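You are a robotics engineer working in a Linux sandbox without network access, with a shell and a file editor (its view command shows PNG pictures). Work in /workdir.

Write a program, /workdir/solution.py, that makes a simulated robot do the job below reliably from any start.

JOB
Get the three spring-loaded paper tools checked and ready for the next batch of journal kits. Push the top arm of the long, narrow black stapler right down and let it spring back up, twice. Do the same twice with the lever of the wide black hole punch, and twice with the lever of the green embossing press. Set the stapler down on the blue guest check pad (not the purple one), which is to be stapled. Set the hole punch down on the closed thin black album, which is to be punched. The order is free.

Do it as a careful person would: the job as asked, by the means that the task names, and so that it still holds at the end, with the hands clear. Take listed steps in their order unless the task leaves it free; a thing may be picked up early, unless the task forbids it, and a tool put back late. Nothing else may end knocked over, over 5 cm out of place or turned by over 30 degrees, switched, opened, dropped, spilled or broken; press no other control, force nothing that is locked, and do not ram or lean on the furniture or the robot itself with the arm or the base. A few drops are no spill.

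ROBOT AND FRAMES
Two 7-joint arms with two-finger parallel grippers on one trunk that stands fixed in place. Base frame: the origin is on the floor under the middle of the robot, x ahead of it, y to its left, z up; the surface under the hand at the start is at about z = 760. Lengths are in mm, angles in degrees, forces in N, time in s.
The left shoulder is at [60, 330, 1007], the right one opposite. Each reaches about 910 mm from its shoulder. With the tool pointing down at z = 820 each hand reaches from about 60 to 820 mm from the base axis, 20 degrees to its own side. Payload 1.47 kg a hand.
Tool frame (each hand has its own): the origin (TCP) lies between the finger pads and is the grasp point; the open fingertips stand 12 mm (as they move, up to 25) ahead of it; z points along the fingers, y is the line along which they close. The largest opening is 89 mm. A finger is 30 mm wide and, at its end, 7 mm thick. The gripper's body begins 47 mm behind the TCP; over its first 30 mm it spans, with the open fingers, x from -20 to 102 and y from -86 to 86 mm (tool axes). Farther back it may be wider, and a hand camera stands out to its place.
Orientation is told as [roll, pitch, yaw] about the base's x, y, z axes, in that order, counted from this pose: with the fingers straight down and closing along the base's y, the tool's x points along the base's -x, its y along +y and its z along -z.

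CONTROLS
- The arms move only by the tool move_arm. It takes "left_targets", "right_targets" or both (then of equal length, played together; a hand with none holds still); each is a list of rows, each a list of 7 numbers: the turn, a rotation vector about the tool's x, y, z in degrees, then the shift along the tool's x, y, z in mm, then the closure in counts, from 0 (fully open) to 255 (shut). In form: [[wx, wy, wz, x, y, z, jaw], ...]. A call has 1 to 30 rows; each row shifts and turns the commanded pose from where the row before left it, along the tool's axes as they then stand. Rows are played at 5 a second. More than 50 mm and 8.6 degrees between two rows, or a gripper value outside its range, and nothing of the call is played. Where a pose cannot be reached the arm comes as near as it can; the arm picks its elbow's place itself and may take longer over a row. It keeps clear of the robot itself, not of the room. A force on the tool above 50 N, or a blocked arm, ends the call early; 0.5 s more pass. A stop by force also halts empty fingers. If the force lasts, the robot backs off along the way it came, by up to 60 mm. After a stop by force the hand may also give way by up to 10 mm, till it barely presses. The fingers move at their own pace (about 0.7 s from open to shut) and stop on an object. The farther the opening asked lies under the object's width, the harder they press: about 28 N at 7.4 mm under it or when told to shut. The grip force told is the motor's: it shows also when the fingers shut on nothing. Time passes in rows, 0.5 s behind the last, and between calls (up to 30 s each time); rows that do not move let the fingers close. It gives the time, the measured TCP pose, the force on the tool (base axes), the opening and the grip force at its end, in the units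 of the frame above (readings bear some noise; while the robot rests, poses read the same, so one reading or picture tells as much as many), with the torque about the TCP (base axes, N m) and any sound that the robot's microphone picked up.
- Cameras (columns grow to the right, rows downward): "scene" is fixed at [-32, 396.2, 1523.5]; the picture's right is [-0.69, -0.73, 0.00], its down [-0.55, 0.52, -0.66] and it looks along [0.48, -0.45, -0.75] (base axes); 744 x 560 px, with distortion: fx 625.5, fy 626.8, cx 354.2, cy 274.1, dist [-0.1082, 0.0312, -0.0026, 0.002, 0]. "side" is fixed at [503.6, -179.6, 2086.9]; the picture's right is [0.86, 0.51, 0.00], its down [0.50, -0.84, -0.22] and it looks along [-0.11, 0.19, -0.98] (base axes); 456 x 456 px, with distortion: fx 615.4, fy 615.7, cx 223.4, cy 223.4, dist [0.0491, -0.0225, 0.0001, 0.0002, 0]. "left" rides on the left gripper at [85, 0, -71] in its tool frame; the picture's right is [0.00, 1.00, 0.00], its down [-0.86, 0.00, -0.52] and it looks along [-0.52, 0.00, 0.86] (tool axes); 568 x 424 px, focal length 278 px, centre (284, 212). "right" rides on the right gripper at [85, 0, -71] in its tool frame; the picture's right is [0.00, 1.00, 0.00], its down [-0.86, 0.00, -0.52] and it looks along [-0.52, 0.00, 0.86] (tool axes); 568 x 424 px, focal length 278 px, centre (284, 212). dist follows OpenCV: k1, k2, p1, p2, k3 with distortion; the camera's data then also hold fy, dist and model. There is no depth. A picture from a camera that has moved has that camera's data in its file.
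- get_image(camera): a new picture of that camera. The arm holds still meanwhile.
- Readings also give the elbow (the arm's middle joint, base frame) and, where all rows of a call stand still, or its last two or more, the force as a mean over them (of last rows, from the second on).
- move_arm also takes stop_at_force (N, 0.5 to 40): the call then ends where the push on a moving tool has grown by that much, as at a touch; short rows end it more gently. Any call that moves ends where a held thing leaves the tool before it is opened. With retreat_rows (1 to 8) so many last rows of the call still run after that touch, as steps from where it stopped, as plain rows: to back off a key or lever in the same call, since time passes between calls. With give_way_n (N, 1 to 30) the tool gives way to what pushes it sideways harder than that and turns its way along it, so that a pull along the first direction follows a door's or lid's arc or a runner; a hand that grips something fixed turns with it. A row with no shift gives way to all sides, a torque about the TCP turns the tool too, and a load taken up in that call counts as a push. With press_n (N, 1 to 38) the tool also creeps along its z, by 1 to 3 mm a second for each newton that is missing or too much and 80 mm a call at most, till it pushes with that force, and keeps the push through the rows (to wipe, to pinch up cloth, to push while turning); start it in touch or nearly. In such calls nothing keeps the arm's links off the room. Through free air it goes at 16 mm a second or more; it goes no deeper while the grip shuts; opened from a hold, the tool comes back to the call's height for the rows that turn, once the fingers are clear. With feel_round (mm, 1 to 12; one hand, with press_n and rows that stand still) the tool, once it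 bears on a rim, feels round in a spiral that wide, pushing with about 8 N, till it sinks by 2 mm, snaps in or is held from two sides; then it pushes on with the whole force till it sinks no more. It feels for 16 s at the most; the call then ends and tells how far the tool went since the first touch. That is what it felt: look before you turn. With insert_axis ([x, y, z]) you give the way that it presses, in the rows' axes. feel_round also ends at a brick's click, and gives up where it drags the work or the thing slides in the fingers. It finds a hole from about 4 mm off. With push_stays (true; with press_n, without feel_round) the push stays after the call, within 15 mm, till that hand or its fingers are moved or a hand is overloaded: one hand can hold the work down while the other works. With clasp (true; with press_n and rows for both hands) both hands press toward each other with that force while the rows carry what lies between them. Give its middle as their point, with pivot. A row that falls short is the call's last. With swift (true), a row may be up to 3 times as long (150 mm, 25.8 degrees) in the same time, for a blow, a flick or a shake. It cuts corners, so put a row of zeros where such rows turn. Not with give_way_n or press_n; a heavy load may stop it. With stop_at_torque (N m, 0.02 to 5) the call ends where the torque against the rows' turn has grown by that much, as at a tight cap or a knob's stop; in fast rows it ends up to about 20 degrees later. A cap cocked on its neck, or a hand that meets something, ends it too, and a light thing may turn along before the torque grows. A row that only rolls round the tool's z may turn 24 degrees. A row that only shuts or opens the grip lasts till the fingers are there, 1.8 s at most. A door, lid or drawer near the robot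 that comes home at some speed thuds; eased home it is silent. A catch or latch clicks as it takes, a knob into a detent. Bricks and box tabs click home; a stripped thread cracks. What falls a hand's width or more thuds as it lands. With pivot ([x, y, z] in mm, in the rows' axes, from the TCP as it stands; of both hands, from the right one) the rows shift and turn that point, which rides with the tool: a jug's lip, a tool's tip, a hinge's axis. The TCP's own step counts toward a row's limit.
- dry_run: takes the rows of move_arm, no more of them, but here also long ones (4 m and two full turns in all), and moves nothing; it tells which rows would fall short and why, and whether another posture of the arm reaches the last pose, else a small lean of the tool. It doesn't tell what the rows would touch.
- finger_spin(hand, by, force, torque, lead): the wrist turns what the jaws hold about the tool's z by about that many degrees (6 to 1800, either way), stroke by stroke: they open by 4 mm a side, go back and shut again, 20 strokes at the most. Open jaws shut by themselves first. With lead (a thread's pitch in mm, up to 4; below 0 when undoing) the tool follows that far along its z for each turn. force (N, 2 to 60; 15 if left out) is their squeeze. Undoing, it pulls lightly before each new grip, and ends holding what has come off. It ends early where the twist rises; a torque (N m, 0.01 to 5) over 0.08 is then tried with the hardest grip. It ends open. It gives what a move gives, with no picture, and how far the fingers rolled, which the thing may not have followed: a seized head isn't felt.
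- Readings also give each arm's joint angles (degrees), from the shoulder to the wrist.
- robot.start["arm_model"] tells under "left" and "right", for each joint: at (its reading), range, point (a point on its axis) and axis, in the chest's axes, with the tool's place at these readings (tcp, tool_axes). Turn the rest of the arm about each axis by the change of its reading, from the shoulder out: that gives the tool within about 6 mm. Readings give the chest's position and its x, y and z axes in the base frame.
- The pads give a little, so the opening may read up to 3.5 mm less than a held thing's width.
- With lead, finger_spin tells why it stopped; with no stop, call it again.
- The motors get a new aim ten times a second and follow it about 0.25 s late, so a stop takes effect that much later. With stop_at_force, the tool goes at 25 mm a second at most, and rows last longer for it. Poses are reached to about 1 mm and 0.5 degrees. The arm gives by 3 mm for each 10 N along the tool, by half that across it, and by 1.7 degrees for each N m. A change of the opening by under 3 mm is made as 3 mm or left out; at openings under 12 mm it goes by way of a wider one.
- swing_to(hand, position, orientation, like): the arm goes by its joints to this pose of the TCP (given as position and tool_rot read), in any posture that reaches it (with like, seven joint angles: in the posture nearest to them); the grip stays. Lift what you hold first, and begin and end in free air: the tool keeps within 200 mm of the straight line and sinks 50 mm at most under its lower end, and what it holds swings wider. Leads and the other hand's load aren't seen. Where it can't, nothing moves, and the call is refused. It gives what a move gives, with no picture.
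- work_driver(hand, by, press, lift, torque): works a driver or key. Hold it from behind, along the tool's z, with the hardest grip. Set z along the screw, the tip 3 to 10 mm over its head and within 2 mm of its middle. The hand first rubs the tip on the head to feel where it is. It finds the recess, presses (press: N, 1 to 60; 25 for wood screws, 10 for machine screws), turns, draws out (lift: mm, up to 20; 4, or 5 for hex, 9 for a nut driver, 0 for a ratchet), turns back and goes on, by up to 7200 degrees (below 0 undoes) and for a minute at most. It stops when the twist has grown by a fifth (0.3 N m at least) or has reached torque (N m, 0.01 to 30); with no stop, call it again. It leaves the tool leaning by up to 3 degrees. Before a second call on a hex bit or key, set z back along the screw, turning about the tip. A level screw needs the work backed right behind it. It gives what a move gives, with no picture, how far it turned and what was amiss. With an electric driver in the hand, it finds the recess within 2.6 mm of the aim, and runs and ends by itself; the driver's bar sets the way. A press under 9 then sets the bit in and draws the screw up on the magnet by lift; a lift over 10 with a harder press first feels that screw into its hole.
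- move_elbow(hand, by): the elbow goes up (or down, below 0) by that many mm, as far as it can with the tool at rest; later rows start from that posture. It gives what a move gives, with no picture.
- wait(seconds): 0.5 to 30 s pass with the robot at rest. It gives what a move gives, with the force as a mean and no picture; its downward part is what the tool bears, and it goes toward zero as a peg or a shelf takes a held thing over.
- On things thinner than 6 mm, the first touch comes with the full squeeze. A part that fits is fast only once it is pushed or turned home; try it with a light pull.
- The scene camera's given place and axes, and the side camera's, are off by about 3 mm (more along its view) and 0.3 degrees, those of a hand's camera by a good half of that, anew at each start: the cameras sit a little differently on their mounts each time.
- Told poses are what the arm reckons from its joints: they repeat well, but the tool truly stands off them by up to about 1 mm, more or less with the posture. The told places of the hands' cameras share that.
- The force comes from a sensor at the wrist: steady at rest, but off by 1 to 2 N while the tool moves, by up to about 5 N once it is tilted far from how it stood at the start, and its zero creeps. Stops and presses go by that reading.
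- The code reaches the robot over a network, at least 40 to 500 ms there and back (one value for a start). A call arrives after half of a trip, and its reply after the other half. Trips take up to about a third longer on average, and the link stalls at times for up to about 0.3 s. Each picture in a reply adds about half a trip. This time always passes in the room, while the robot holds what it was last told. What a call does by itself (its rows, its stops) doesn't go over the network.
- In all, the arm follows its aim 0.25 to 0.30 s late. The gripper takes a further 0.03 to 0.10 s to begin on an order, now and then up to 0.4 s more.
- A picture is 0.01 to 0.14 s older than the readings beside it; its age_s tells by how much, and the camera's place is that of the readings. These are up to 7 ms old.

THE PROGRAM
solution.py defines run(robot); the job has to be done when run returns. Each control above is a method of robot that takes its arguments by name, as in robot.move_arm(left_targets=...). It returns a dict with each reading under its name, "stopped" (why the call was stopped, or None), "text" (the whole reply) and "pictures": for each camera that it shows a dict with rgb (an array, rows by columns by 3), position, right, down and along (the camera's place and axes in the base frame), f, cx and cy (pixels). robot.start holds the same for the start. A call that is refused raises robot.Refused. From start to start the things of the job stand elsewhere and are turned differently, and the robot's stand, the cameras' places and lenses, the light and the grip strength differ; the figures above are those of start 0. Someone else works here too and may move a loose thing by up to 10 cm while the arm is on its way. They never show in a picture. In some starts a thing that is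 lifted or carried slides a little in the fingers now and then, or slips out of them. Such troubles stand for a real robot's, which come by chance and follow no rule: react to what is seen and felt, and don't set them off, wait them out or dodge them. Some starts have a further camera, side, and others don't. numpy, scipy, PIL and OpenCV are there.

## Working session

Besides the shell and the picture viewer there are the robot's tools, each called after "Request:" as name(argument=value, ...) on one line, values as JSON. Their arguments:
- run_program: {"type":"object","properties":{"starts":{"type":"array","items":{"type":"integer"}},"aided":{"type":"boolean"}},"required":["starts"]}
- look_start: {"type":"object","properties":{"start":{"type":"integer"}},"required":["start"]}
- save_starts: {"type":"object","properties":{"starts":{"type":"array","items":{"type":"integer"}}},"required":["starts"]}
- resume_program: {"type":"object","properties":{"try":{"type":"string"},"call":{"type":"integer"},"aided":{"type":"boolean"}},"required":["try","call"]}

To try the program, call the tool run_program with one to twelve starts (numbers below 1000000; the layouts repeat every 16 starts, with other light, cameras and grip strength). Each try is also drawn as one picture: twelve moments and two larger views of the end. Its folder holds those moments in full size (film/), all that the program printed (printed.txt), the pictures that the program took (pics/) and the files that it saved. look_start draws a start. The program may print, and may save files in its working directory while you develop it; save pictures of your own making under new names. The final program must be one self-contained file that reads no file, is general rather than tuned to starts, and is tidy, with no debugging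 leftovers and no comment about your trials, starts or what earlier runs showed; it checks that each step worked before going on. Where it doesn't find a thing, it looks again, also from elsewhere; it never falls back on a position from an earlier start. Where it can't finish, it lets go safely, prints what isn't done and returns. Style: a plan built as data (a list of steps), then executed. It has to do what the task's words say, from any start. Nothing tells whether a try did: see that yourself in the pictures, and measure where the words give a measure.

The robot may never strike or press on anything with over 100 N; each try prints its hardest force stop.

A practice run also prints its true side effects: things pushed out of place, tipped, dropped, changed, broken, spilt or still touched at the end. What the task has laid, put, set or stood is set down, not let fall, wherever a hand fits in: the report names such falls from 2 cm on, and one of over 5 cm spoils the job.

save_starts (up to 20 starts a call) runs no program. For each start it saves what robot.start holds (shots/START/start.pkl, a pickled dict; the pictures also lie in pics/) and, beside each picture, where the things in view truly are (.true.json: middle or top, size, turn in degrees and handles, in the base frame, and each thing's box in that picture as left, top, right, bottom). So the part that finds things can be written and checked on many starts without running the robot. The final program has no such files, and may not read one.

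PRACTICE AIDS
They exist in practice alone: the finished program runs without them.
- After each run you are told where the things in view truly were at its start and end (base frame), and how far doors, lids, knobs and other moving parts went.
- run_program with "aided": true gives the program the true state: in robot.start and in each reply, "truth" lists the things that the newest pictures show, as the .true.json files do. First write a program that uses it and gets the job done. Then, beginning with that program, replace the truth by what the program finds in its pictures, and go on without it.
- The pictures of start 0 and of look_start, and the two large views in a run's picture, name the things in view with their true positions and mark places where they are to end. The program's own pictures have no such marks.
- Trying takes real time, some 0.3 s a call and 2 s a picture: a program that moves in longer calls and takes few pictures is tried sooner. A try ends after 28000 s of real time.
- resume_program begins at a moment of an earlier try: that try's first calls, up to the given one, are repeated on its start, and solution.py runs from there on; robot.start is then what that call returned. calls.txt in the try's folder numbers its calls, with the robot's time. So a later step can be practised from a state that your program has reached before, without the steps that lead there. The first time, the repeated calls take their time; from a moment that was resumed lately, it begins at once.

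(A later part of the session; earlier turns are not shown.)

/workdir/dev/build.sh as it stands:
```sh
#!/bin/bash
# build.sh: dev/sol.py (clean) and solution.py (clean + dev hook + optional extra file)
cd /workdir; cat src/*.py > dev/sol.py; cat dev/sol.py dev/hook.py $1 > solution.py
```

```bash
cd /workdir; ls shots; for d in runs/01[345]*; do echo -n "$(basename $d):$(ls $d/pics | grep -c side) "; done; cat dev/bench.py
```

```text
0
1
10
11
12
13
14
15
16
17
18
19
2
20
21
22
23
24
25
26
27
28
29
3
30
31
32
33
34
35
4
5
6
7
8
9
013_start17:22 013_start18:18 013_start19:18 013_start21:20 013_start26:18 013_start28:18 014_start43:20 014_start45:22 014_start46:18 014_start47:18 014_start48:18 014_start49:22 014_start50:26 014_start51:18 014_start52:18 014_start53:22 014_start54:18 014_start55:18 015_start45:18 015_start46:18 015_start49:26 015_start50:28 015_start53:18 """bench.py KIND THING... : replays logged searches against the truth. KIND: survey|again|close ; env G=1 -> guesses only; R=regex of runs"""
import sys,time,re; sys.path.insert(0,'/workdir/dev')
from common import *
import sol
from sol import *
RUNS=sorted(os.path.basename(os.path.dirname(f)) for f in glob.glob('/workdir/runs/*/log.pkl'))
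RUNS=[r for r in RUNS if not r.startswith('007') and re.search(os.environ.get('R',''),r)]
def text(r):
    f=f'/workdir/runs/{r}/dev.txt'
    return open(f if os.path.exists(f) else f'/workdir/runs/{r}/printed.txt').read()
def judge(th,res,t):
    good=lambda q:q.place.distance(t)<10 and abs(wrap(q.place.yaw-t.yaw,th.period))<8
    g=max([q for q in res if good(q)],key=lambda q:q.score,default=None)
    near=max([q.score for q in res if not good(q) and q.place.distance(t)<50]+[0]); far=max([q.score for q in res if q.place.distance(t)>=50]+[0])
    return (g.score if g else 0,near,far,g.place.distance(t) if g else 0,abs(wrap(g.place.yaw-t.yaw,th.period)) if g else 0)
def sup(th,T): return {} if th in SUPPORTS else {o:replace(T[o.name],z=760+o.rests_at) for o in SUPPORTS if o.name in T}
def cases(kind,th):
    for i,r in enumerate(RUNS):
        get,n=run_log(r); seen=set()
        for k,v in re.findall(r'see#(\d+) '+th.name[:9]+r' v(\d+) ',text(r)):
            k,v=int(k),int(v)
            what='close' if v==1 else 'survey' if k<=6 else 'again' if v<=4 else None
            if what!=kind or k in seen: continue
            G=[get(j) for j in range(k-v+1,k+1)]; T=G[-1][2]
            if th.name not in T: continue
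            key=tuple(round(T[o.name].x/20) for o in (PUNCH,STAPLER,th) if o.name in T)
            if kind=='again' and key in seen: continue
            if os.environ.get('ON') and T[th.name].z<766: continue
            seen|={k,key}
            views=[g[0] for g in G if i%2 or g[3]!='side']
            others=THINGS[:THINGS.index(th)] if kind=='survey' else THINGS
            cov=[p for o in others if o not in (th,*SUPPORTS) and o.name in T for p in o.parts(T[o.name])]
            if ALBUM in sup(th,T): views=[v.against(ALBUM.parts(sup(th,T)[ALBUM])) for v in views]
            t=T[th.name]
            yield f"{r.replace('_start','s')}#{k}",[v.without(cov) for v in views],th.area if kind=='survey' else [(m-130+o,m+130+o) for m,o in ((t.x,37),(t.y,-21))],sup(th,T),t
if __name__=='__main__':
    for name in sys.argv[2:]:
        th=getattr(sol,name); R=[]; spent=0
        for tag,views,area,s,t in cases(sys.argv[1],th):
            t0=time.time()
            if os.environ.get('G'):
                gs=guesses(th,views,area,40); ok=[i for i,g in enumerate(gs) if g.distance(t)<18 and abs(wrap(g.yaw-t.yaw,th.period))<16]
                R.append((tag,ok[0] if ok else 99,gs[ok[0]].distance(t) if ok else 0))
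            else: R.append((tag,)+judge(th,search(th,views,area,s),t))
            spent+=time.time()-t0
        A=np.array([x[1:] for x in R])
        if os.environ.get('G'):
            print(name,len(R),'ranks',np.bincount(A[:,0].astype(int).clip(0,10)),'err %.1f'%A[:,1].mean(),'%.2fs'%(spent/len(R)),[(R[i][0],R[i][1]) for i in np.argsort(-A[:,0])[:4]],flush=True); continue
        ratio=A[:,0]/np.maximum(np.maximum(A[:,1],A[:,2]),.05)
        print(name,len(R),'true min/mean %.2f %.2f | near max %.2f far max %.2f | ratio min/10%%/med %.2f %.2f %.2f | err mean/max %.1f %.1f ang %.1f %.1f'%(A[:,0].min(),A[:,0].mean(),A[:,1].max(),A[:,2].max(),ratio.min(),np.percentile(ratio,10),np.median(ratio),A[:,3].mean(),A[:,3].max(),A[:,4].mean(),A[:,4].max()),'%.1fs'%(spent/len(R)))
        print('   worst:',' '.join('%s %.2f/%.2f/%.2f'%(R[i][0],*A[i,:3]) for i in np.argsort(ratio)[:4]),flush=True)
```

```bash
cd /workdir && cat > dev/noside.py <<'E'
_run2 = run
def run(robot):
    robot.start['pictures'].pop('side', None)
    _run2(robot)
E
dev/build.sh dev/noside.py
```

```text
(no output)
```

Request:
run_program(starts=[49,50,56,57,58,59,60,61,62,63,64,65], aided=true)

```text
start 49: the program ran to its end; ended at 365 s after 194 calls; force stops 0; side effects: none; picture: runs/016_start49/film.png
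truly, at the start (base frame, mm): stapler arm middle [635.0, 114.0, 801.0], turned to -0.0 degrees (shut 0.0, open 9.0); hole punch lever middle [487.0, -198.0, 818.0], turned to -0.0 degrees (shut 0.0, open 16.0); embossing press lever middle [567.0, -330.0, 808.0], turned to -13.0 degrees (shut -13.0, open 0.0); stapler middle [636.0, 114.0, 776.0], turned 156.0 degrees; guest check pad middle [830.0, -47.0, 771.0], turned -126.0 degrees; hole punch middle [497.0, -195.0, 779.0], turned -73.0 degrees; black album middle [776.0, -184.0, 766.0], turned 88.0 degrees
truly, at the end (base frame, mm): stapler arm middle [831.0, -44.0, 815.0], turned to -0.0 degrees (shut 0.0, open 9.0); hole punch lever middle [772.0, -179.0, 830.0], turned to -0.0 degrees (shut 0.0, open 16.0); embossing press lever middle [568.0, -330.0, 808.0], turned to -13.0 degrees (shut -13.0, open 0.0); stapler middle [832.0, -45.0, 790.0], turned 145.0 degrees; guest check pad middle [829.0, -47.0, 770.0], turned -126.0 degrees; hole punch middle [783.0, -179.0, 791.0], turned -90.0 degrees; black album middle [776.0, -184.0, 766.0], turned 88.0 degrees; embossing press middle [585.0, -330.0, 781.0], turned -90.0 degrees
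truly, parts that move: stapler arm turns from 0 (shut) to 9 (open) degrees: -0 at the start, -0 to 9 on the way, -0 at the end; hole punch lever turns from 0 (shut) to 16 (open) degrees: -0 at the start, -0 to 16 on the way, -0 at the end; embossing press lever turns from -13 (shut) to 0 (open) degrees: -13 at the start, -13 to 0 on the way, -13 at the end; top check of the blue pad turns from 0 (shut) to 170 (open) degrees: -0 at the start, -0 to -0 on the way, -0 at the end; top check of the purple pad turns from 0 (shut) to 170 (open) degrees: -0 at the start, -0 to -0 on the way, -0 at the end; black album cover turns from 0 (shut) to 178 (open) degrees: -0 at the start, -0 to -0 on the way, -0 at the end
set the hole punch on the black album: the hole punch slid in the fingers

start 50: the program ran to its end; ended at 357 s after 214 calls; force stops 0; side effects: none; picture: runs/016_start50/film.png
truly, at the start (base frame, mm): stapler arm middle [358.0, 225.0, 801.0], turned to -0.0 degrees (shut 0.0, open 9.0); hole punch lever middle [354.0, 63.0, 818.0], turned to -0.0 degrees (shut 0.0, open 16.0); embossing press lever middle [418.0, -180.0, 808.0], turned to -13.0 degrees (shut -13.0, open 0.0); stapler middle [359.0, 226.0, 776.0], turned -126.0 degrees; guest check pad middle [680.0, 103.0, 771.0], turned -126.0 degrees; hole punch middle [352.0, 73.0, 779.0], turned 10.0 degrees; black album middle [812.0, -72.0, 766.0], turned -79.0 degrees; embossing press middle [435.0, -180.0, 781.0], turned -90.0 degrees; sleigh envelope middle [654.0, 326.0, 765.0], turned -113.0 degrees; top check of the blue pad middle [675.0, 106.0, 774.0], turned to -0.0 degrees (shut 0.0, open 170.0); top check of the purple pad middle [683.0, 107.0, 767.0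], turned to -0.0 degrees (shut 0.0, open 170.0); guest check pad middle [688.0, 105.0, 764.0], turned -115.0 degrees; teddy bear envelope middle [693.0, 318.0, 766.0], turned -113.0 degrees; cactus envelope middle [728.0, 305.0, 766.0], turned -114.0 degrees; grey receipt card middle [674.0, 413.0, 769.0], turned -92.0 degrees; coffee dyed paper middle [740.0, 253.0, 763.0], turned -90.0 degrees
truly, at the end (base frame, mm): stapler arm middle [684.0, 100.0, 815.0], turned to -0.0 degrees (shut 0.0, open 9.0); hole punch lever middle [798.0, -88.0, 830.0], turned to -0.0 degrees (shut 0.0, open 16.0); embossing press lever middle [418.0, -180.0, 808.0], turned to -13.0 degrees (shut -13.0, open 0.0); stapler middle [683.0, 101.0, 790.0], turned -27.0 degrees; guest check pad middle [680.0, 102.0, 770.0], turned -126.0 degrees; hole punch middle [808.0, -86.0, 791.0], turned -79.0 degrees; black album middle [812.0, -72.0, 766.0], turned -79.0 degrees; framed journal card middle [625.0, -380.0, 760.0], turned -2.0 degrees
truly, parts that move: stapler arm turns from 0 (shut) to 9 (open) degrees: -0 at the start, -0 to 9 on the way, -0 at the end; hole punch lever turns from 0 (shut) to 16 (open) degrees: -0 at the start, -0 to 16 on the way, -0 at the end; embossing press lever turns from -13 (shut) to 0 (open) degrees: -13 at the start, -13 to 0 on the way, -13 at the end; top check of the blue pad turns from 0 (shut) to 170 (open) degrees: -0 at the start, -0 to -0 on the way, -0 at the end; top check of the purple pad turns from 0 (shut) to 170 (open) degrees: -0 at the start, -0 to -0 on the way, -0 at the end; black album cover turns from 0 (shut) to 178 (open) degrees: -0 at the start, -0 to -0 on the way, -0 at the end; red marbled book cover turns from 0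 (shut) to 178 (open) degrees: -0 at the start, -0 to -0 on the way, -0 at the end; blue ink pad lid turns from 0 (shut) to 180 (open) degrees: 180 at the start, 180 to 180 on the way, 180 at the end
set the stapler on the blue guest check pad: the stapler is not seen on the blue guest check pad

start 56: the program ran to its end; ended at 290 s after 171 calls; force stops 0; side effects: none; picture: runs/016_start56/film.png
truly, at the start (base frame, mm): stapler arm middle [569.0, 338.0, 801.0], turned to -0.0 degrees (shut 0.0, open 9.0); hole punch lever middle [437.0, 127.0, 818.0], turned to -0.0 degrees (shut 0.0, open 16.0); embossing press lever middle [518.0, -230.0, 808.0], turned to -13.0 degrees (shut -13.0, open 0.0); stapler middle [570.0, 337.0, 776.0], turned 151.0 degrees; guest check pad middle [780.0, 53.0, 771.0], turned -126.0 degrees; hole punch middle [439.0, 117.0, 779.0], turned -166.0 degrees; black album middle [726.0, -84.0, 766.0], turned 88.0 degrees; embossing press middle [535.0, -230.0, 781.0], turned -90.0 degrees
truly, at the end (base frame, mm): stapler arm middle [778.0, 46.0, 815.0], turned to -0.0 degrees (shut 0.0, open 9.0); hole punch lever middle [711.0, -89.0, 830.0], turned to -0.0 degrees (shut 0.0, open 16.0); embossing press lever middle [518.0, -230.0, 808.0], turned to -13.0 degrees (shut -13.0, open 0.0); stapler middle [779.0, 46.0, 789.0], turned 144.0 degrees; guest check pad middle [780.0, 53.0, 770.0], turned -126.0 degrees; hole punch middle [722.0, -90.0, 791.0], turned -93.0 degrees; black album middle [726.0, -84.0, 766.0], turned 88.0 degrees
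truly, parts that move: stapler arm turns from 0 (shut) to 9 (open) degrees: -0 at the start, -0 to 9 on the way, -0 at the end; hole punch lever turns from 0 (shut) to 16 (open) degrees: -0 at the start, -0 to 16 on the way, -0 at the end; embossing press lever turns from -13 (shut) to 0 (open) degrees: -13 at the start, -13 to 0 on the way, -13 at the end; top check of the blue pad turns from 0 (shut) to 170 (open) degrees: -0 at the start, -0 to -0 on the way, -0 at the end; top check of the purple pad turns from 0 (shut) to 170 (open) degrees: -0 at the start, -0 to -0 on the way, -0 at the end; black album cover turns from 0 (shut) to 178 (open) degrees: -0 at the start, -0 to -0 on the way, -0 at the end

start 57: the program ran to its end; ended at 357 s after 174 calls; force stops 0; side effects: none; picture: runs/016_start57/film.png
truly, at the start (base frame, mm): stapler arm middle [569.0, 428.0, 801.0], turned to -0.0 degrees (shut 0.0, open 9.0); hole punch lever middle [451.0, 116.0, 818.0], turned to -0.0 degrees (shut 0.0, open 16.0); embossing press lever middle [518.0, -180.0, 808.0], turned to -13.0 degrees (shut -13.0, open 0.0); stapler middle [569.0, 427.0, 776.0], turned 76.0 degrees; guest check pad middle [780.0, 103.0, 771.0], turned -126.0 degrees; hole punch middle [446.0, 125.0, 779.0], turned 28.0 degrees; black album middle [726.0, -34.0, 766.0], turned 88.0 degrees
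truly, at the end (base frame, mm): stapler arm middle [779.0, 104.0, 815.0], turned to -0.0 degrees (shut 0.0, open 9.0); hole punch lever middle [723.0, -41.0, 830.0], turned to -0.0 degrees (shut 0.0, open 16.0); embossing press lever middle [518.0, -180.0, 808.0], turned to -13.0 degrees (shut -13.0, open 0.0); stapler middle [780.0, 104.0, 790.0], turned 143.0 degrees; guest check pad middle [780.0, 103.0, 770.0], turned -126.0 degrees; hole punch middle [724.0, -31.0, 791.0], turned -3.0 degrees; black album middle [726.0, -34.0, 766.0], turned 88.0 degrees
truly, parts that move: stapler arm turns from 0 (shut) to 9 (open) degrees: -0 at the start, -0 to 9 on the way, -0 at the end; hole punch lever turns from 0 (shut) to 16 (open) degrees: -0 at the start, -0 to 16 on the way, -0 at the end; embossing press lever turns from -13 (shut) to 0 (open) degrees: -13 at the start, -13 to 0 on the way, -13 at the end; black album cover turns from 0 (shut) to 178 (open) degrees: -0 at the start, -0 to -0 on the way, -0 at the end; top check of the blue pad turns from 0 (shut) to 170 (open) degrees: -0 at the start, -0 to -0 on the way, -0 at the end; top check of the purple pad turns from 0 (shut) to 170 (open) degrees: -0 at the start, -0 to -0 on the way, -0 at the end

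start 58: the program ran to its end; ended at 322 s after 176 calls; force stops 0; side effects: none; picture: runs/016_start58/film.png
truly, at the start (base frame, mm): stapler arm middle [437.0, 422.0, 801.0], turned to -0.0 degrees (shut 0.0, open 9.0); hole punch lever middle [485.0, 124.0, 818.0], turned to -0.0 degrees (shut 0.0, open 16.0); embossing press lever middle [468.0, -180.0, 808.0], turned to -13.0 degrees (shut -13.0, open 0.0); stapler middle [437.0, 421.0, 776.0], turned 95.0 degrees; guest check pad middle [730.0, 103.0, 771.0], turned -126.0 degrees; hole punch middle [487.0, 134.0, 779.0], turned -13.0 degrees; black album middle [718.0, -75.0, 766.0], turned 92.0 degrees; embossing press middle [485.0, -180.0, 781.0], turned -90.0 degrees; kraft backing card middle [675.0, -235.0, 760.0], turned -92.0 degrees; black album cover middle [718.0, -72.0, 771.0], turned to -0.0 degrees (shut 0.0, open 178.0); top check of the blue pad middle [725.0, 106.0, 774.0], turned to -0.0 degrees (shut 0.0, open 170.0)
truly, at the end (base frame, mm): stapler arm middle [729.0, 104.0, 815.0], turned to -0.0 degrees (shut 0.0, open 9.0); hole punch lever middle [707.0, -76.0, 830.0], turned to -0.0 degrees (shut 0.0, open 16.0); embossing press lever middle [468.0, -180.0, 808.0], turned to -13.0 degrees (shut -13.0, open 0.0); stapler middle [730.0, 104.0, 790.0], turned 144.0 degrees; guest check pad middle [730.0, 103.0, 770.0], turned -126.0 degrees; hole punch middle [718.0, -76.0, 791.0], turned -87.0 degrees; black album middle [718.0, -75.0, 766.0], turned 92.0 degrees
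truly, parts that move: stapler arm turns from 0 (shut) to 9 (open) degrees: -0 at the start, -0 to 9 on the way, -0 at the end; hole punch lever turns from 0 (shut) to 16 (open) degrees: -0 at the start, -0 to 16 on the way, -0 at the end; embossing press lever turns from -13 (shut) to 0 (open) degrees: -13 at the start, -13 to 0 on the way, -13 at the end; black album cover turns from 0 (shut) to 178 (open) degrees: -0 at the start, -0 to -0 on the way, -0 at the end; top check of the blue pad turns from 0 (shut) to 170 (open) degrees: -0 at the start, -0 to -0 on the way, -0 at the end; top check of the purple pad turns from 0 (shut) to 170 (open) degrees: -0 at the start, -0 to -0 on the way, -0 at the end

start 59: the program ran to its end; ended at 281 s after 167 calls; force stops 0; side effects: none; picture: runs/016_start59/film.png
truly, at the start (base frame, mm): stapler arm middle [413.0, 377.0, 801.0], turned to -0.0 degrees (shut 0.0, open 9.0); hole punch lever middle [455.0, -29.0, 818.0], turned to -0.0 degrees (shut 0.0, open 16.0); embossing press lever middle [418.0, -230.0, 808.0], turned to -13.0 degrees (shut -13.0, open 0.0); stapler middle [412.0, 378.0, 776.0], turned -35.0 degrees; guest check pad middle [680.0, 53.0, 771.0], turned -126.0 degrees; hole punch middle [465.0, -28.0, 779.0], turned -83.0 degrees; black album middle [626.0, -84.0, 766.0], turned 88.0 degrees; embossing press middle [435.0, -230.0, 781.0], turned -90.0 degrees; black album cover middle [626.0, -81.0, 771.0], turned to -0.0 degrees (shut 0.0, open 178.0); sleigh envelope middle [654.0, 276.0, 765.0], turned -113.0 degrees
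truly, at the end (base frame, mm): stapler arm middle [682.0, 49.0, 815.0], turned to -0.0 degrees (shut 0.0, open 9.0); hole punch lever middle [620.0, -82.0, 830.0], turned to -0.0 degrees (shut 0.0, open 16.0); embossing press lever middle [418.0, -230.0, 808.0], turned to -13.0 degrees (shut -13.0, open 0.0); stapler middle [681.0, 50.0, 790.0], turned -36.0 degrees; guest check pad middle [680.0, 53.0, 770.0], turned -126.0 degrees; hole punch middle [630.0, -83.0, 791.0], turned -94.0 degrees; black album middle [626.0, -84.0, 766.0], turned 88.0 degrees; embossing press middle [435.0, -230.0, 781.0], turned -90.0 degrees; framed journal card middle [625.0, -430.0, 760.0], turned -2.0 degrees
truly, parts that move: stapler arm turns from 0 (shut) to 9 (open) degrees: -0 at the start, -0 to 9 on the way, -0 at the end; hole punch lever turns from 0 (shut) to 16 (open) degrees: -0 at the start, -0 to 16 on the way, -0 at the end; embossing press lever turns from -13 (shut) to 0 (open) degrees: -13 at the start, -13 to 0 on the way, -13 at the end; black album cover turns from 0 (shut) to 178 (open) degrees: -0 at the start, -0 to -0 on the way, -0 at the end; top check of the blue pad turns from 0 (shut) to 170 (open) degrees: -0 at the start, -0 to -0 on the way, -0 at the end; top check of the purple pad turns from 0 (shut) to 170 (open) degrees: -0 at the start, -0 to -0 on the way, -0 at the end

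start 60: the program ran to its end; ended at 308 s after 167 calls; force stops 0; side effects: none; picture: runs/016_start60/film.png
truly, at the start (base frame, mm): stapler arm middle [372.0, 152.0, 801.0], turned to -0.0 degrees (shut 0.0, open 9.0); hole punch lever middle [487.0, -127.0, 818.0], turned to -0.0 degrees (shut 0.0, open 16.0); embossing press lever middle [467.0, -330.0, 808.0], turned to -13.0 degrees (shut -13.0, open 0.0); stapler middle [373.0, 153.0, 776.0], turned -114.0 degrees; guest check pad middle [730.0, -47.0, 771.0], turned -126.0 degrees; hole punch middle [483.0, -117.0, 779.0], turned 20.0 degrees; black album middle [652.0, -230.0, 766.0], turned -180.0 degrees; embossing press middle [485.0, -330.0, 781.0], turned -90.0 degrees; sleigh envelope middle [704.0, 176.0, 765.0], turned -113.0 degrees; black album cover middle [648.0, -230.0, 771.0], turned to -0.0 degrees (shut 0.0, open 178.0); top check of the blue pad middle [725.0, -44.0, 774.0], turned to -0.0 degrees (shut 0.0, open 170.0); teddy bear envelope middle [743.0, 168.0, 766.0], turned -113.0 degrees; top check of the purple pad middle [733.0, -43.0, 767.0], turned to -0.0 degrees (shut 0.0, open 170.0); grey receipt card middle [724.0, 263.0, 769.0], turned -92.0 degrees; guest check pad middle [738.0, -45.0, 764.0], turned -115.0 degrees; cactus envelope middle [778.0, 155.0, 766.0], turned -114.0 degrees
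truly, at the end (base frame, mm): stapler arm middle [725.0, -43.0, 815.0], turned to -0.0 degrees (shut 0.0, open 9.0); hole punch lever middle [649.0, -242.0, 830.0], turned to -0.0 degrees (shut 0.0, open 16.0); embossing press lever middle [468.0, -330.0, 808.0], turned to -13.0 degrees (shut -13.0, open 0.0); stapler middle [724.0, -42.0, 790.0], turned -36.0 degrees; guest check pad middle [729.0, -47.0, 770.0], turned -126.0 degrees; hole punch middle [652.0, -232.0, 791.0], turned -14.0 degrees; black album middle [652.0, -230.0, 766.0], turned -180.0 degrees; embossing press middle [485.0, -330.0, 781.0], turned -90.0 degrees
truly, parts that move: stapler arm turns from 0 (shut) to 9 (open) degrees: -0 at the start, -0 to 9 on the way, -0 at the end; hole punch lever turns from 0 (shut) to 16 (open) degrees: -0 at the start, -0 to 16 on the way, -0 at the end; embossing press lever turns from -13 (shut) to 0 (open) degrees: -13 at the start, -13 to 0 on the way, -13 at the end; black album cover turns from 0 (shut) to 178 (open) degrees: -0 at the start, -0 to -0 on the way, -0 at the end; top check of the blue pad turns from 0 (shut) to 170 (open) degrees: -0 at the start, -0 to -0 on the way, -0 at the end; top check of the purple pad turns from 0 (shut) to 170 (open) degrees: -0 at the start, -0 to -0 on the way, -0 at the end

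start 61: the program ran to its end; ended at 334 s after 203 calls; force stops 0; side effects: none; picture: runs/016_start61/film.png
truly, at the start (base frame, mm): stapler arm middle [509.0, 139.0, 801.0], turned to -0.0 degrees (shut 0.0, open 9.0); hole punch lever middle [445.0, -52.0, 818.0], turned to -0.0 degrees (shut 0.0, open 16.0); embossing press lever middle [518.0, -230.0, 808.0], turned to -13.0 degrees (shut -13.0, open 0.0); stapler middle [510.0, 138.0, 776.0], turned 140.0 degrees; guest check pad middle [780.0, 53.0, 771.0], turned -126.0 degrees; hole punch middle [441.0, -42.0, 779.0], turned 22.0 degrees; black album middle [726.0, -84.0, 766.0], turned 88.0 degrees; embossing press middle [535.0, -230.0, 781.0], turned -90.0 degrees; top check of the blue pad middle [775.0, 56.0, 774.0], turned to -0.0 degrees (shut 0.0, open 170.0); sleigh envelope middle [754.0, 276.0, 765.0], turned -113.0 degrees
truly, at the end (base frame, mm): stapler arm middle [785.0, 53.0, 815.0], turned to -0.0 degrees (shut 0.0, open 9.0); hole punch lever middle [726.0, -97.0, 830.0], turned to -0.0 degrees (shut 0.0, open 16.0); embossing press lever middle [518.0, -230.0, 808.0], turned to -13.0 degrees (shut -13.0, open 0.0); stapler middle [786.0, 53.0, 790.0], turned 144.0 degrees; guest check pad middle [780.0, 53.0, 770.0], turned -126.0 degrees; hole punch middle [726.0, -86.0, 791.0], turned 2.0 degrees; black album middle [726.0, -84.0, 766.0], turned 87.0 degrees
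truly, parts that move: stapler arm turns from 0 (shut) to 9 (open) degrees: -0 at the start, -0 to 9 on the way, -0 at the end; hole punch lever turns from 0 (shut) to 16 (open) degrees: -0 at the start, -0 to 16 on the way, -0 at the end; embossing press lever turns from -13 (shut) to 0 (open) degrees: -13 at the start, -13 to 0 on the way, -13 at the end; top check of the blue pad turns from 0 (shut) to 170 (open) degrees: -0 at the start, -0 to -0 on the way, -0 at the end; top check of the purple pad turns from 0 (shut) to 170 (open) degrees: -0 at the start, -0 to -0 on the way, -0 at the end; black album cover turns from 0 (shut) to 178 (open) degrees: -0 at the start, -0 to -0 on the way, -0 at the end
set the stapler on the blue guest check pad: the stapler slid in the fingers
set the stapler on the blue guest check pad: the left hand was stopped: stopped in row 2 (left hand): the force on the tool changed by as much as was asked; the commanded pose now lies on the row's line, as far along as the tool got

start 62: the program ran to its end; ended at 316 s after 195 calls; force stops 0; side effects: none; picture: runs/016_start62/film.png
truly, at the start (base frame, mm): stapler arm middle [521.0, 447.0, 801.0], turned to -0.0 degrees (shut 0.0, open 9.0); hole punch lever middle [533.0, 287.0, 818.0], turned to -0.0 degrees (shut 0.0, open 16.0); embossing press lever middle [518.0, -130.0, 808.0], turned to -13.0 degrees (shut -13.0, open 0.0); stapler middle [520.0, 448.0, 776.0], turned -41.0 degrees; guest check pad middle [780.0, 153.0, 771.0], turned -126.0 degrees; hole punch middle [528.0, 278.0, 779.0], turned 153.0 degrees; black album middle [805.0, -30.0, 766.0], turned 108.0 degrees; embossing press middle [535.0, -130.0, 781.0], turned -90.0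 degrees
truly, at the end (base frame, mm): stapler arm middle [784.0, 154.0, 815.0], turned to -0.0 degrees (shut 0.0, open 9.0); hole punch lever middle [799.0, -26.0, 830.0], turned to -0.0 degrees (shut 0.0, open 16.0); embossing press lever middle [518.0, -130.0, 808.0], turned to -13.0 degrees (shut -13.0, open 0.0); stapler middle [785.0, 154.0, 790.0], turned 143.0 degrees; guest check pad middle [780.0, 153.0, 770.0], turned -126.0 degrees; hole punch middle [802.0, -36.0, 791.0], turned -162.0 degrees; black album middle [805.0, -30.0, 766.0], turned 108.0 degrees
truly, parts that move: stapler arm turns from 0 (shut) to 9 (open) degrees: -0 at the start, -0 to 9 on the way, -0 at the end; hole punch lever turns from 0 (shut) to 16 (open) degrees: -0 at the start, -0 to 16 on the way, -0 at the end; embossing press lever turns from -13 (shut) to 0 (open) degrees: -13 at the start, -13 to 0 on the way, -13 at the end; top check of the blue pad turns from 0 (shut) to 170 (open) degrees: -0 at the start, -0 to -0 on the way, -0 at the end; top check of the purple pad turns from 0 (shut) to 170 (open) degrees: -0 at the start, -0 to -0 on the way, -0 at the end; black album cover turns from 0 (shut) to 178 (open) degrees: -0 at the start, -0 to -0 on the way, -0 at the end; red marbled book cover turns from 0 (shut) to 178 (open) degrees: -0 at the start, -0 to -0 on the way, -0 at the end

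start 63: the program ran to its end; ended at 264 s after 159 calls; force stops 0; side effects: none; picture: runs/016_start63/film.png
truly, at the start (base frame, mm): stapler arm middle [392.0, 124.0, 801.0], turned to -0.0 degrees (shut 0.0, open 9.0); hole punch lever middle [402.0, -70.0, 818.0], turned to -0.0 degrees (shut 0.0, open 16.0); embossing press lever middle [368.0, -230.0, 808.0], turned to -13.0 degrees (shut -13.0, open 0.0); stapler middle [391.0, 125.0, 776.0], turned -67.0 degrees; guest check pad middle [630.0, 53.0, 771.0], turned -126.0 degrees; hole punch middle [408.0, -79.0, 779.0], turned -146.0 degrees; black album middle [670.0, -134.0, 766.0], turned 83.0 degrees; embossing press middle [385.0, -230.0, 781.0], turned -90.0 degrees; kraft backing card middle [575.0, -285.0, 760.0], turned -92.0 degrees; sleigh envelope middle [604.0, 276.0, 765.0], turned -113.0 degrees; teddy bear envelope middle [643.0, 268.0, 766.0], turned -113.0 degrees; top check of the blue pad middle [625.0, 56.0, 774.0], turned to -0.0 degrees (shut 0.0, open 170.0); black album cover middle [670.0, -131.0, 771.0], turned to -0.0 degrees (shut 0.0, open 178.0); top check of the purple pad middle [633.0, 57.0, 767.0], turned to -0.0 degrees (shut 0.0, open 170.0); guest check pad middle [638.0, 55.0, 764.0], turned -115.0 degrees; grey receipt card middle [624.0, 363.0, 769.0], turned -92.0 degrees
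truly, at the end (base frame, mm): stapler arm middle [628.0, 51.0, 815.0], turned to -0.0 degrees (shut 0.0, open 9.0); hole punch lever middle [659.0, -130.0, 830.0], turned to -0.0 degrees (shut 0.0, open 16.0); embossing press lever middle [368.0, -230.0, 808.0], turned to -13.0 degrees (shut -13.0, open 0.0); stapler middle [627.0, 52.0, 790.0], turned -35.0 degrees; guest check pad middle [630.0, 53.0, 770.0], turned -126.0 degrees; hole punch middle [669.0, -131.0, 791.0], turned -95.0 degrees; black album middle [670.0, -134.0, 766.0], turned 83.0 degrees; framed journal card middle [575.0, -430.0, 760.0], turned -2.0 degrees; embossing press middle [385.0, -230.0, 781.0], turned -90.0 degrees; manila tag card middle [624.0, 416.0, 768.0], turned -80.0 degrees; grey receipt card middle [624.0, 363.0, 769.0], turned -92.0 degrees; kraft backing card middle [575.0, -285.0, 760.0], turned -92.0 degrees
truly, parts that move: stapler arm turns from 0 (shut) to 9 (open) degrees: -0 at the start, -0 to 9 on the way, -0 at the end; hole punch lever turns from 0 (shut) to 16 (open) degrees: -0 at the start, -0 to 16 on the way, -0 at the end; embossing press lever turns from -13 (shut) to 0 (open) degrees: -13 at the start, -13 to 0 on the way, -13 at the end; top check of the blue pad turns from 0 (shut) to 170 (open) degrees: -0 at the start, -0 to -0 on the way, -0 at the end; black album cover turns from 0 (shut) to 178 (open) degrees: -0 at the start, -0 to -0 on the way, -0 at the end; top check of the purple pad turns from 0 (shut) to 170 (open) degrees: -0 at the start, -0 to -0 on the way, -0 at the end

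start 64: the program ran to its end; ended at 295 s after 170 calls; force stops 0; side effects: none; picture: runs/016_start64/film.png
truly, at the start (base frame, mm): stapler arm middle [367.0, 240.0, 801.0], turned to -0.0 degrees (shut 0.0, open 9.0); hole punch lever middle [331.0, 59.0, 818.0], turned to -0.0 degrees (shut 0.0, open 16.0); embossing press lever middle [368.0, -230.0, 808.0], turned to -13.0 degrees (shut -13.0, open 0.0); stapler middle [368.0, 241.0, 776.0], turned -138.0 degrees; guest check pad middle [630.0, 53.0, 771.0], turned -126.0 degrees; hole punch middle [321.0, 62.0, 779.0], turned 73.0 degrees; black album middle [576.0, -84.0, 766.0], turned 88.0 degrees; embossing press middle [385.0, -230.0, 781.0], turned -90.0 degrees; sleigh envelope middle [604.0, 276.0, 765.0], turned -113.0 degrees; black album cover middle [576.0, -81.0, 771.0], turned to -0.0 degrees (shut 0.0, open 178.0); teddy bear envelope middle [643.0, 268.0, 766.0], turned -113.0 degrees; grey receipt card middle [624.0, 363.0, 769.0], turned -92.0 degrees; cactus envelope middle [678.0, 255.0, 766.0], turned -114.0 degrees; top check of the blue pad middle [625.0, 56.0, 774.0], turned to -0.0 degrees (shut 0.0, open 170.0); manila tag card middle [624.0, 416.0, 768.0], turned -80.0 degrees; postage stamp middle [661.0, 368.0, 771.0], turned -111.0 degrees
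truly, at the end (base frame, mm): stapler arm middle [627.0, 55.0, 815.0], turned to -0.0 degrees (shut 0.0, open 9.0); hole punch lever middle [572.0, -77.0, 830.0], turned to -0.0 degrees (shut 0.0, open 16.0); embossing press lever middle [368.0, -230.0, 808.0], turned to -13.0 degrees (shut -13.0, open 0.0); stapler middle [626.0, 56.0, 790.0], turned -35.0 degrees; guest check pad middle [630.0, 53.0, 770.0], turned -126.0 degrees; hole punch middle [572.0, -87.0, 791.0], turned 180.0 degrees; black album middle [576.0, -84.0, 766.0], turned 88.0 degrees; framed journal card middle [575.0, -430.0, 760.0], turned -2.0 degrees; embossing press middle [385.0, -230.0, 781.0], turned -90.0 degrees; manila tag card middle [624.0, 416.0, 768.0], turned -80.0 degrees; grey receipt card middle [624.0, 363.0, 769.0], turned -92.0 degrees; kraft backing card middle [575.0, -285.0, 760.0], turned -92.0 degrees
truly, parts that move: stapler arm turns from 0 (shut) to 9 (open) degrees: -0 at the start, -0 to 9 on the way, -0 at the end; hole punch lever turns from 0 (shut) to 16 (open) degrees: -0 at the start, -0 to 16 on the way, -0 at the end; embossing press lever turns from -13 (shut) to 0 (open) degrees: -13 at the start, -13 to 0 on the way, -13 at the end; black album cover turns from 0 (shut) to 178 (open) degrees: -0 at the start, -0 to -0 on the way, -0 at the end; top check of the blue pad turns from 0 (shut) to 170 (open) degrees: -0 at the start, -0 to -0 on the way, -0 at the end; top check of the purple pad turns from 0 (shut) to 170 (open) degrees: -0 at the start, -0 to -0 on the way, -0 at the end; red marbled book cover turns from 0 (shut) to 178 (open) degrees: -0 at the start, -0 to -0 on the way, -0 at the end

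start 65: the program ran to its end; ended at 314 s after 165 calls; force stops 0; side effects: none; picture: runs/016_start65/film.png
truly, at the start (base frame, mm): stapler arm middle [635.0, 114.0, 801.0], turned to -0.0 degrees (shut 0.0, open 9.0); hole punch lever middle [487.0, -198.0, 818.0], turned to -0.0 degrees (shut 0.0, open 16.0); embossing press lever middle [567.0, -330.0, 808.0], turned to -13.0 degrees (shut -13.0, open 0.0); stapler middle [636.0, 114.0, 776.0], turned 156.0 degrees; guest check pad middle [830.0, -47.0, 771.0], turned -126.0 degrees; hole punch middle [497.0, -195.0, 779.0], turned -73.0 degrees; black album middle [776.0, -184.0, 766.0], turned 88.0 degrees; embossing press middle [585.0, -330.0, 781.0], turned -90.0 degrees
truly, at the end (base frame, mm): stapler arm middle [833.0, -40.0, 815.0], turned to -0.0 degrees (shut 0.0, open 9.0); hole punch lever middle [770.0, -180.0, 830.0], turned to -0.0 degrees (shut 0.0, open 16.0); embossing press lever middle [568.0, -330.0, 808.0], turned to -13.0 degrees (shut -13.0, open 0.0); stapler middle [835.0, -40.0, 790.0], turned 144.0 degrees; guest check pad middle [829.0, -46.0, 770.0], turned -126.0 degrees; hole punch middle [781.0, -180.0, 791.0], turned -92.0 degrees; black album middle [776.0, -184.0, 766.0], turned 88.0 degrees; embossing press middle [585.0, -330.0, 781.0], turned -90.0 degrees
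truly, parts that move: stapler arm turns from 0 (shut) to 9 (open) degrees: -0 at the start, -0 to 9 on the way, -0 at the end; hole punch lever turns from 0 (shut) to 16 (open) degrees: -0 at the start, -0 to 16 on the way, -0 at the end; embossing press lever turns from -13 (shut) to 0 (open) degrees: -13 at the start, -13 to 0 on the way, -13 at the end; top check of the blue pad turns from 0 (shut) to 170 (open) degrees: -0 at the start, -0 to -0 on the way, -0 at the end; top check of the purple pad turns from 0 (shut) to 170 (open) degrees: -0 at the start, -0 to -0 on the way, -0 at the end; black album cover turns from 0 (shut) to 178 (open) degrees: -0 at the start, -0 to -0 on the way, -0 at the end
```

```bash
cd /workdir; for s in 49 61; do echo == $s; grep -B7 -A9 -E "^set the" runs/016_start$s/dev.txt | cut -c1-215; done; echo == 50;  grep -B22 -A3 -E "^set the" runs/016_start50/dev.txt | cut -c1-215; for d in runs/016*; do echo $d $(grep hold# $d/dev.txt | awk '{print $2}' | sort -n | head -4); done
```

```text
== 49
  hold#35 0.44
   206.5 move_ r n=4 p=[ 656.2 -191.2  843.3] F=[ 0.9  0.5 -3.6] T=[-0.04, 0.19, -0.14] w=9.1    | ho [ 697. -186.  795.] y-92 t1 f774
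   208.1 move_ r n=4 p=[ 656.5 -191.2  841.5] F=[ 0.8  0.5 -3.6] T=[-0.04, 0.19, -0.14] w=9.1    | ho [ 697. -186.  793.] y-92 t1 f772
   209.7 move_ r n=4 p=[ 656.7 -191.3  840. ] F=[ 0.3  0.8 -0.9] T=[0.12, 0.12, -0.12] w=9.1    | ho [ 697. -186.  792.] y-92 t1 f771
   211.3 move_ r n=4 p=[ 656.7 -191.8  839.1] F=[-0.4 -0.3  2.7] T=[0.29, 0.03, -0.11] w=9.6    | ho [ 698. -186.  791.] y-92 t1 f771
   214.0 move_ r n=3 p=[ 656.8 -191.8  839.2] F=[0.9 0.3 0. ] T=[-0.03, 0.02, -0.12] w=32.0    | ho [ 697. -186.  791.] y-92 t0 f772
   217.7 move_ r n=2 p=[ 587.4 -195.3  855. ] F=[1.  0.5 0.1] T=[-0.01, 0.03, -0.15] w=32.0   
set the hole punch on the black album: the hole punch slid in the fingers
   219.7 move_ r n=6 p=[ 586.8 -195.5  980.3] F=[0.6 0.7 0.1] T=[-0.02, 0.03, -0.13] w=32.0   
   223.5 swing r n=0 p=[ 380.2 -450.  1129.8] F=[-0.3 -0.6 -1.6] T=[0.2, -0.17, 0.03] w=32.0 [ -43.  -27.  -12.  133.   54.   93. -111.]  
   225.3 move_ r n=3 p=[ 380.1 -450.  1129.9] F=[-0.4 -0.4 -1.5] T=[0.18, -0.16, 0.0] w=88.9   
  see#38 black alb v3 (778,-184,760,88) 0.96/0.54 err 1.6,0.2,0.6
  see#38 blue gues v3 (834,-46,768,-125) 0.78/0.55 err 4.2,1.2,0.8
  see#38 embossing v3 (588,-332,760,-90) 0.72/0.32 err 3.0,-2.0,0.4
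  see#38 hole punc v3 (700,-190,772,-96) 0.58/0.41 err 3.2,-4.0,-3.5
  see#38 stapler v3 (639,115,760,157) 0.79/0.66 err 3.2,0.7,1.0
   235.2 swing r n=0 p=[ 597.6 -181.3  980.1] F=[ 0.8  0.2 -0.3] T=[-0.05, -0.04, -0.08] w=88.9 [  32.   13.    6.  130. -107.   75.   55.]  
== 61
  hold#22 0.30
   154.4 move_ l n=4 p=[504.5 141.6 819.1] F=[-1.1  0.6 -0.3] T=[-0.02, -0.1, 0.03] w=35.5  stopped in row 1 (left hand): the force on the tool changed by as much as was asked; the commanded pose now lies on the row
   155.8 move_ l n=4 p=[504.4 141.9 817.1] F=[-0.7  1.   0. ] T=[-0.09, -0.1, 0.0] w=35.5    | st [510. 136. 776.] y141 t0 f760
   157.2 move_ l n=4 p=[504.4 141.7 816.1] F=[-1.   0.7  2.8] T=[-0.02, -0.02, -0.01] w=35.5    | st [510. 137. 776.] y141 t0 f760
   158.6 move_ l n=4 p=[504.4 141.4 815.1] F=[-1.1  0.4  4.8] T=[0.01, 0.06, 0.02] w=35.5    | st [510. 137. 776.] y141 t0 f760
   161.2 move_ l n=3 p=[504.5 141.3 816.4] F=[-0.1  0.1  0. ] T=[-0.02, 0.0, -0.01] w=72.0    | st [511. 136. 776.] y141 t0 f760
   165.3 move_ l n=3 p=[482.9 157.9 896.9] F=[-0.1  0.4 -0.2] T=[-0.06, 0.0, -0.02] w=72.0   
set the stapler on the blue guest check pad: the stapler slid in the fingers
   166.7 move_ l n=4 p=[483.4 157.4 978.9] F=[-0.4  0.6  0. ] T=[-0.08, -0.04, -0.01] w=72.0   
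   169.1 swing l n=0 p=[ 379.4  450.3 1130.5] F=[0.2 0.5 0.3] T=[-0.03, 0.06, -0.1] w=72.3 [ -44.  -27.  -12.  133.   54.   93. -110.]  
   170.4 move_ l n=3 p=[ 380.4  449.7 1130.3] F=[-0.2  0.5  0.2] T=[-0.04, 0.03, -0.06] w=89.0   
  see#25 black alb v3 (726,-84,760,88) 1.04/0.42 err 0.5,0.1,-0.4
  see#25 blue gues v3 (782,54,768,-126) 0.77/0.50 err 2.0,0.5,-0.3
  see#25 embossing v3 (535,-232,760,-90) 0.85/0.39 err 0.1,-1.8,0.2
  see#25 hole punc v3 (440,-43,760,22) 0.86/0.46 err -0.9,-1.9,-0.0
  see#25 stapler v3 (510,136,760,141) 0.87/0.57 err -0.8,-0.0,0.2
   176.2 swing l n=0 p=[491.2 150.8 979.6] F=[0.  0.4 0.2] T=[-0.05, 0.02, -0.01] w=89.0 [ 15. -16.   5. 139.  17.  34. -31.]  
--
   179.1 move_ l n=3 p=[489.9 151.1 910.4] F=[-0.3  0.5  0.2] T=[-0.06, -0.02, -0.01] w=72.0   
  see#27 stapler v1 (508,137,760,143) 0.74/0.61 err -2.7,0.7,1.7
   181.6 move_ l n=2 p=[489.6 151.6 869.2] F=[0.  0.4 0.2] T=[-0.05, 0.01, -0.02] w=72.0    | st [511. 136. 776.] y141 t0 f760
  see#28 stapler v1 (508,137,760,142) 0.81/0.64 err -2.6,0.9,1.4
   183.3 move_ l n=4 p=[489.7 151.7 869.4] F=[-0.1  0.5  0.3] T=[-0.06, 0.02, -0.03] w=72.0    | st [511. 136. 776.] y141 t0 f760
   186.7 move_ l n=2 p=[504.8 140.9 812.4] F=[-0.3  1.3  0.3] T=[-0.05, -0.03, -0.03] w=71.7  stopped in row 2 (left hand): the force on the tool changed by as much as was asked; the commanded pose now lies on the r
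   190.9 move_ l n=3 p=[482.6 157.1 896.2] F=[-0.1  0.4 -0.2] T=[-0.07, -0.01, -0.02] w=72.0   
set the stapler on the blue guest check pad: the left hand was stopped: stopped in row 2 (left hand): the force on the tool changed by as much as was asked; the commanded pose now lies on the row's line, as far alon
   192.3 move_ l n=4 p=[482.6 157.4 979.6] F=[0.  0.5 0.1] T=[-0.06, 0.01, -0.03] w=72.0   
   194.7 swing l n=0 p=[ 379.8  450.5 1129.8] F=[-0.2  0.5 -0.1] T=[-0.06, 0.0, -0.06] w=72.0 [ -43.  -27.  -12.  133.   54.   93. -110.]  
   196.1 move_ l n=3 p=[ 379.9  450.4 1130. ] F=[-0.3  0.4 -0.1] T=[-0.05, -0.01, -0.03] w=89.0   
  see#31 black alb v3 (726,-84,760,88) 1.04/0.40 err 0.5,0.1,-0.4
  see#31 blue gues v3 (782,54,768,-126) 0.76/0.50 err 2.0,0.5,-0.3
  see#31 embossing v3 (535,-232,760,-90) 0.84/0.39 err 0.1,-1.8,0.2
  see#31 hole punc v3 (440,-43,760,22) 0.87/0.48 err -1.2,-1.9,-0.0
  see#31 stapler v3 (470,80,760,169) 0.79/0.50 err -0.2,-0.4,-0.1
   203.2 swing l n=0 p=[436.5  85.7 980.7] F=[-0.2  0.3  0. ] T=[-0.03, -0.02, -0.04] w=89.0 [  21.   -4.   30.  126.  136.  -33. -107.]  
== 50
   187.8 move_ l n=5 p=[630.3 131.  838.5] F=[-0.5  0.  -2.4] T=[0.01, -0.06, 0.01] w=35.2    | st [631. 130. 810.] y-50 t1 f794
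  hold#34 0.80
   190.9 move_ l n=5 p=[657.1 108.3 838.5] F=[-0.2 -0.3 -2.2] T=[0.06, -0.01, 0.02] w=35.2    | st [658. 107. 810.] y-42 t1 f793
  hold#35 0.80
   193.3 move_ l n=4 p=[671.   96.5 837.9] F=[-0.2  0.1 -2.2] T=[0.01, 0.0, 0.0] w=35.2    | st [672.  96. 809.] y-37 t1 f793
  hold#36 0.80
  see#39 blue gues v3 (678,101,768,-126) 0.80/0.63 err -1.9,-2.3,0.3
   197.1 move_ l n=4 p=[670.2  97.  821.9] F=[-0.2  0.2 -2.3] T=[-0.01, -0.02, -0.01] w=35.2    | st [672.  96. 793.] y-37 t1 f777
   198.7 move_ l n=4 p=[670.4  97.1 820.4] F=[-0.4  0.1 -1.9] T=[0.02, -0.01, 0.0] w=35.2    | st [672.  96. 792.] y-37 t1 f775
   200.2 move_ l n=4 p=[670.3  96.9 818.7] F=[-0.6 -0.1 -1.9] T=[0.03, -0.05, 0.03] w=35.2    | st [672.  96. 790.] y-37 t1 f773
   201.7 move_ l n=4 p=[670.4  96.9 817.7] F=[ 0.  -0.1  0.3] T=[0.05, 0.05, 0.0] w=35.2    | st [672.  96. 789.] y-37 t1 f773
   203.3 move_ l n=4 p=[670.4  96.9 817. ] F=[-0.5 -0.3  2.3] T=[0.0, -0.09, 0.02] w=35.2    | st [672.  96. 789.] y-37 t1 f772
   206.1 move_ l n=3 p=[670.2  96.9 817.9] F=[-0.6 -0.5 -0.3] T=[0.06, -0.09, 0.05] w=71.6    | st [672.  96. 789.] y-37 t1 f773
   210.5 move_ l n=3 p=[649.2 112.4 899.3] F=[-0.1 -0.1 -0.3] T=[0.0, -0.03, 0.0] w=71.6   
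   212.2 move_ l n=4 p=[649.1 112.8 980.2] F=[-0.7  0.  -0.4] T=[-0.01, -0.11, 0.01] w=71.6   
   214.7 swing l n=0 p=[ 380.1  449.9 1129.7] F=[ 0.1 -0.1 -0.5] T=[-0.04, -0.04, 0.0] w=71.6 [ -43.  -27.  -12.  133.   54.   93. -110.]  
   216.2 move_ l n=3 p=[ 380.   449.8 1129.7] F=[ 0.   0.  -0.3] T=[-0.03, -0.04, 0.0] w=88.8   
  see#42 black alb v3 (806,-84,760,100) 0.83/0.43 err -6.1,-11.5,-0.8
  see#42 blue gues v3 (683,99,768,-117) 0.83/0.36 err 3.4,-3.9,9.2
  see#42 embossing v3 (430,-181,760,-88) 0.61/0.29 err -4.5,-1.2,1.9
  see#42 hole punc v3 (350,73,760,9) 0.58/0.37 err -2.2,0.0,-1.7
  see#42 stapler v3 (666,86,774,-38) 0.69/0.48 err -5.6,-10.1,-0.9
set the stapler on the blue guest check pad: the stapler is not seen on the blue guest check pad
   223.3 swing l n=0 p=[647.3 100.3 979.3] F=[-0.4  0.2 -0.4] T=[-0.04, -0.08, 0.0] w=88.8 [ 16.  15.   4. 105.  11.  37. -26.]  
   224.8 move_ l n=3 p=[647.8 100.8 979.6] F=[-0.6 -0.3 -0.5] T=[0.02, -0.1, 0.03] w=71.6   
  see#43 stapler v1 (671,93,774,-37) 1.01/0.92 err -0.9,-2.6,0.2
runs/016_start49 0.44 0.79 0.79 0.79
runs/016_start50 0.75 0.76 0.76 0.76
runs/016_start56 0.80 0.80 0.80 0.80
runs/016_start57 0.72 0.72 0.73 0.73
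runs/016_start58 0.77 0.77 0.77 0.78
runs/016_start59 0.72 0.73 0.75 0.75
runs/016_start60 0.73 0.73 0.73 0.74
runs/016_start61 0.30 0.67 0.68 0.68
runs/016_start62 0.77 0.77 0.78 0.78
runs/016_start63 0.80 0.80 0.80 0.80
runs/016_start64 0.79 0.79 0.79 0.79
runs/016_start65 0.74 0.75 0.75 0.77
```

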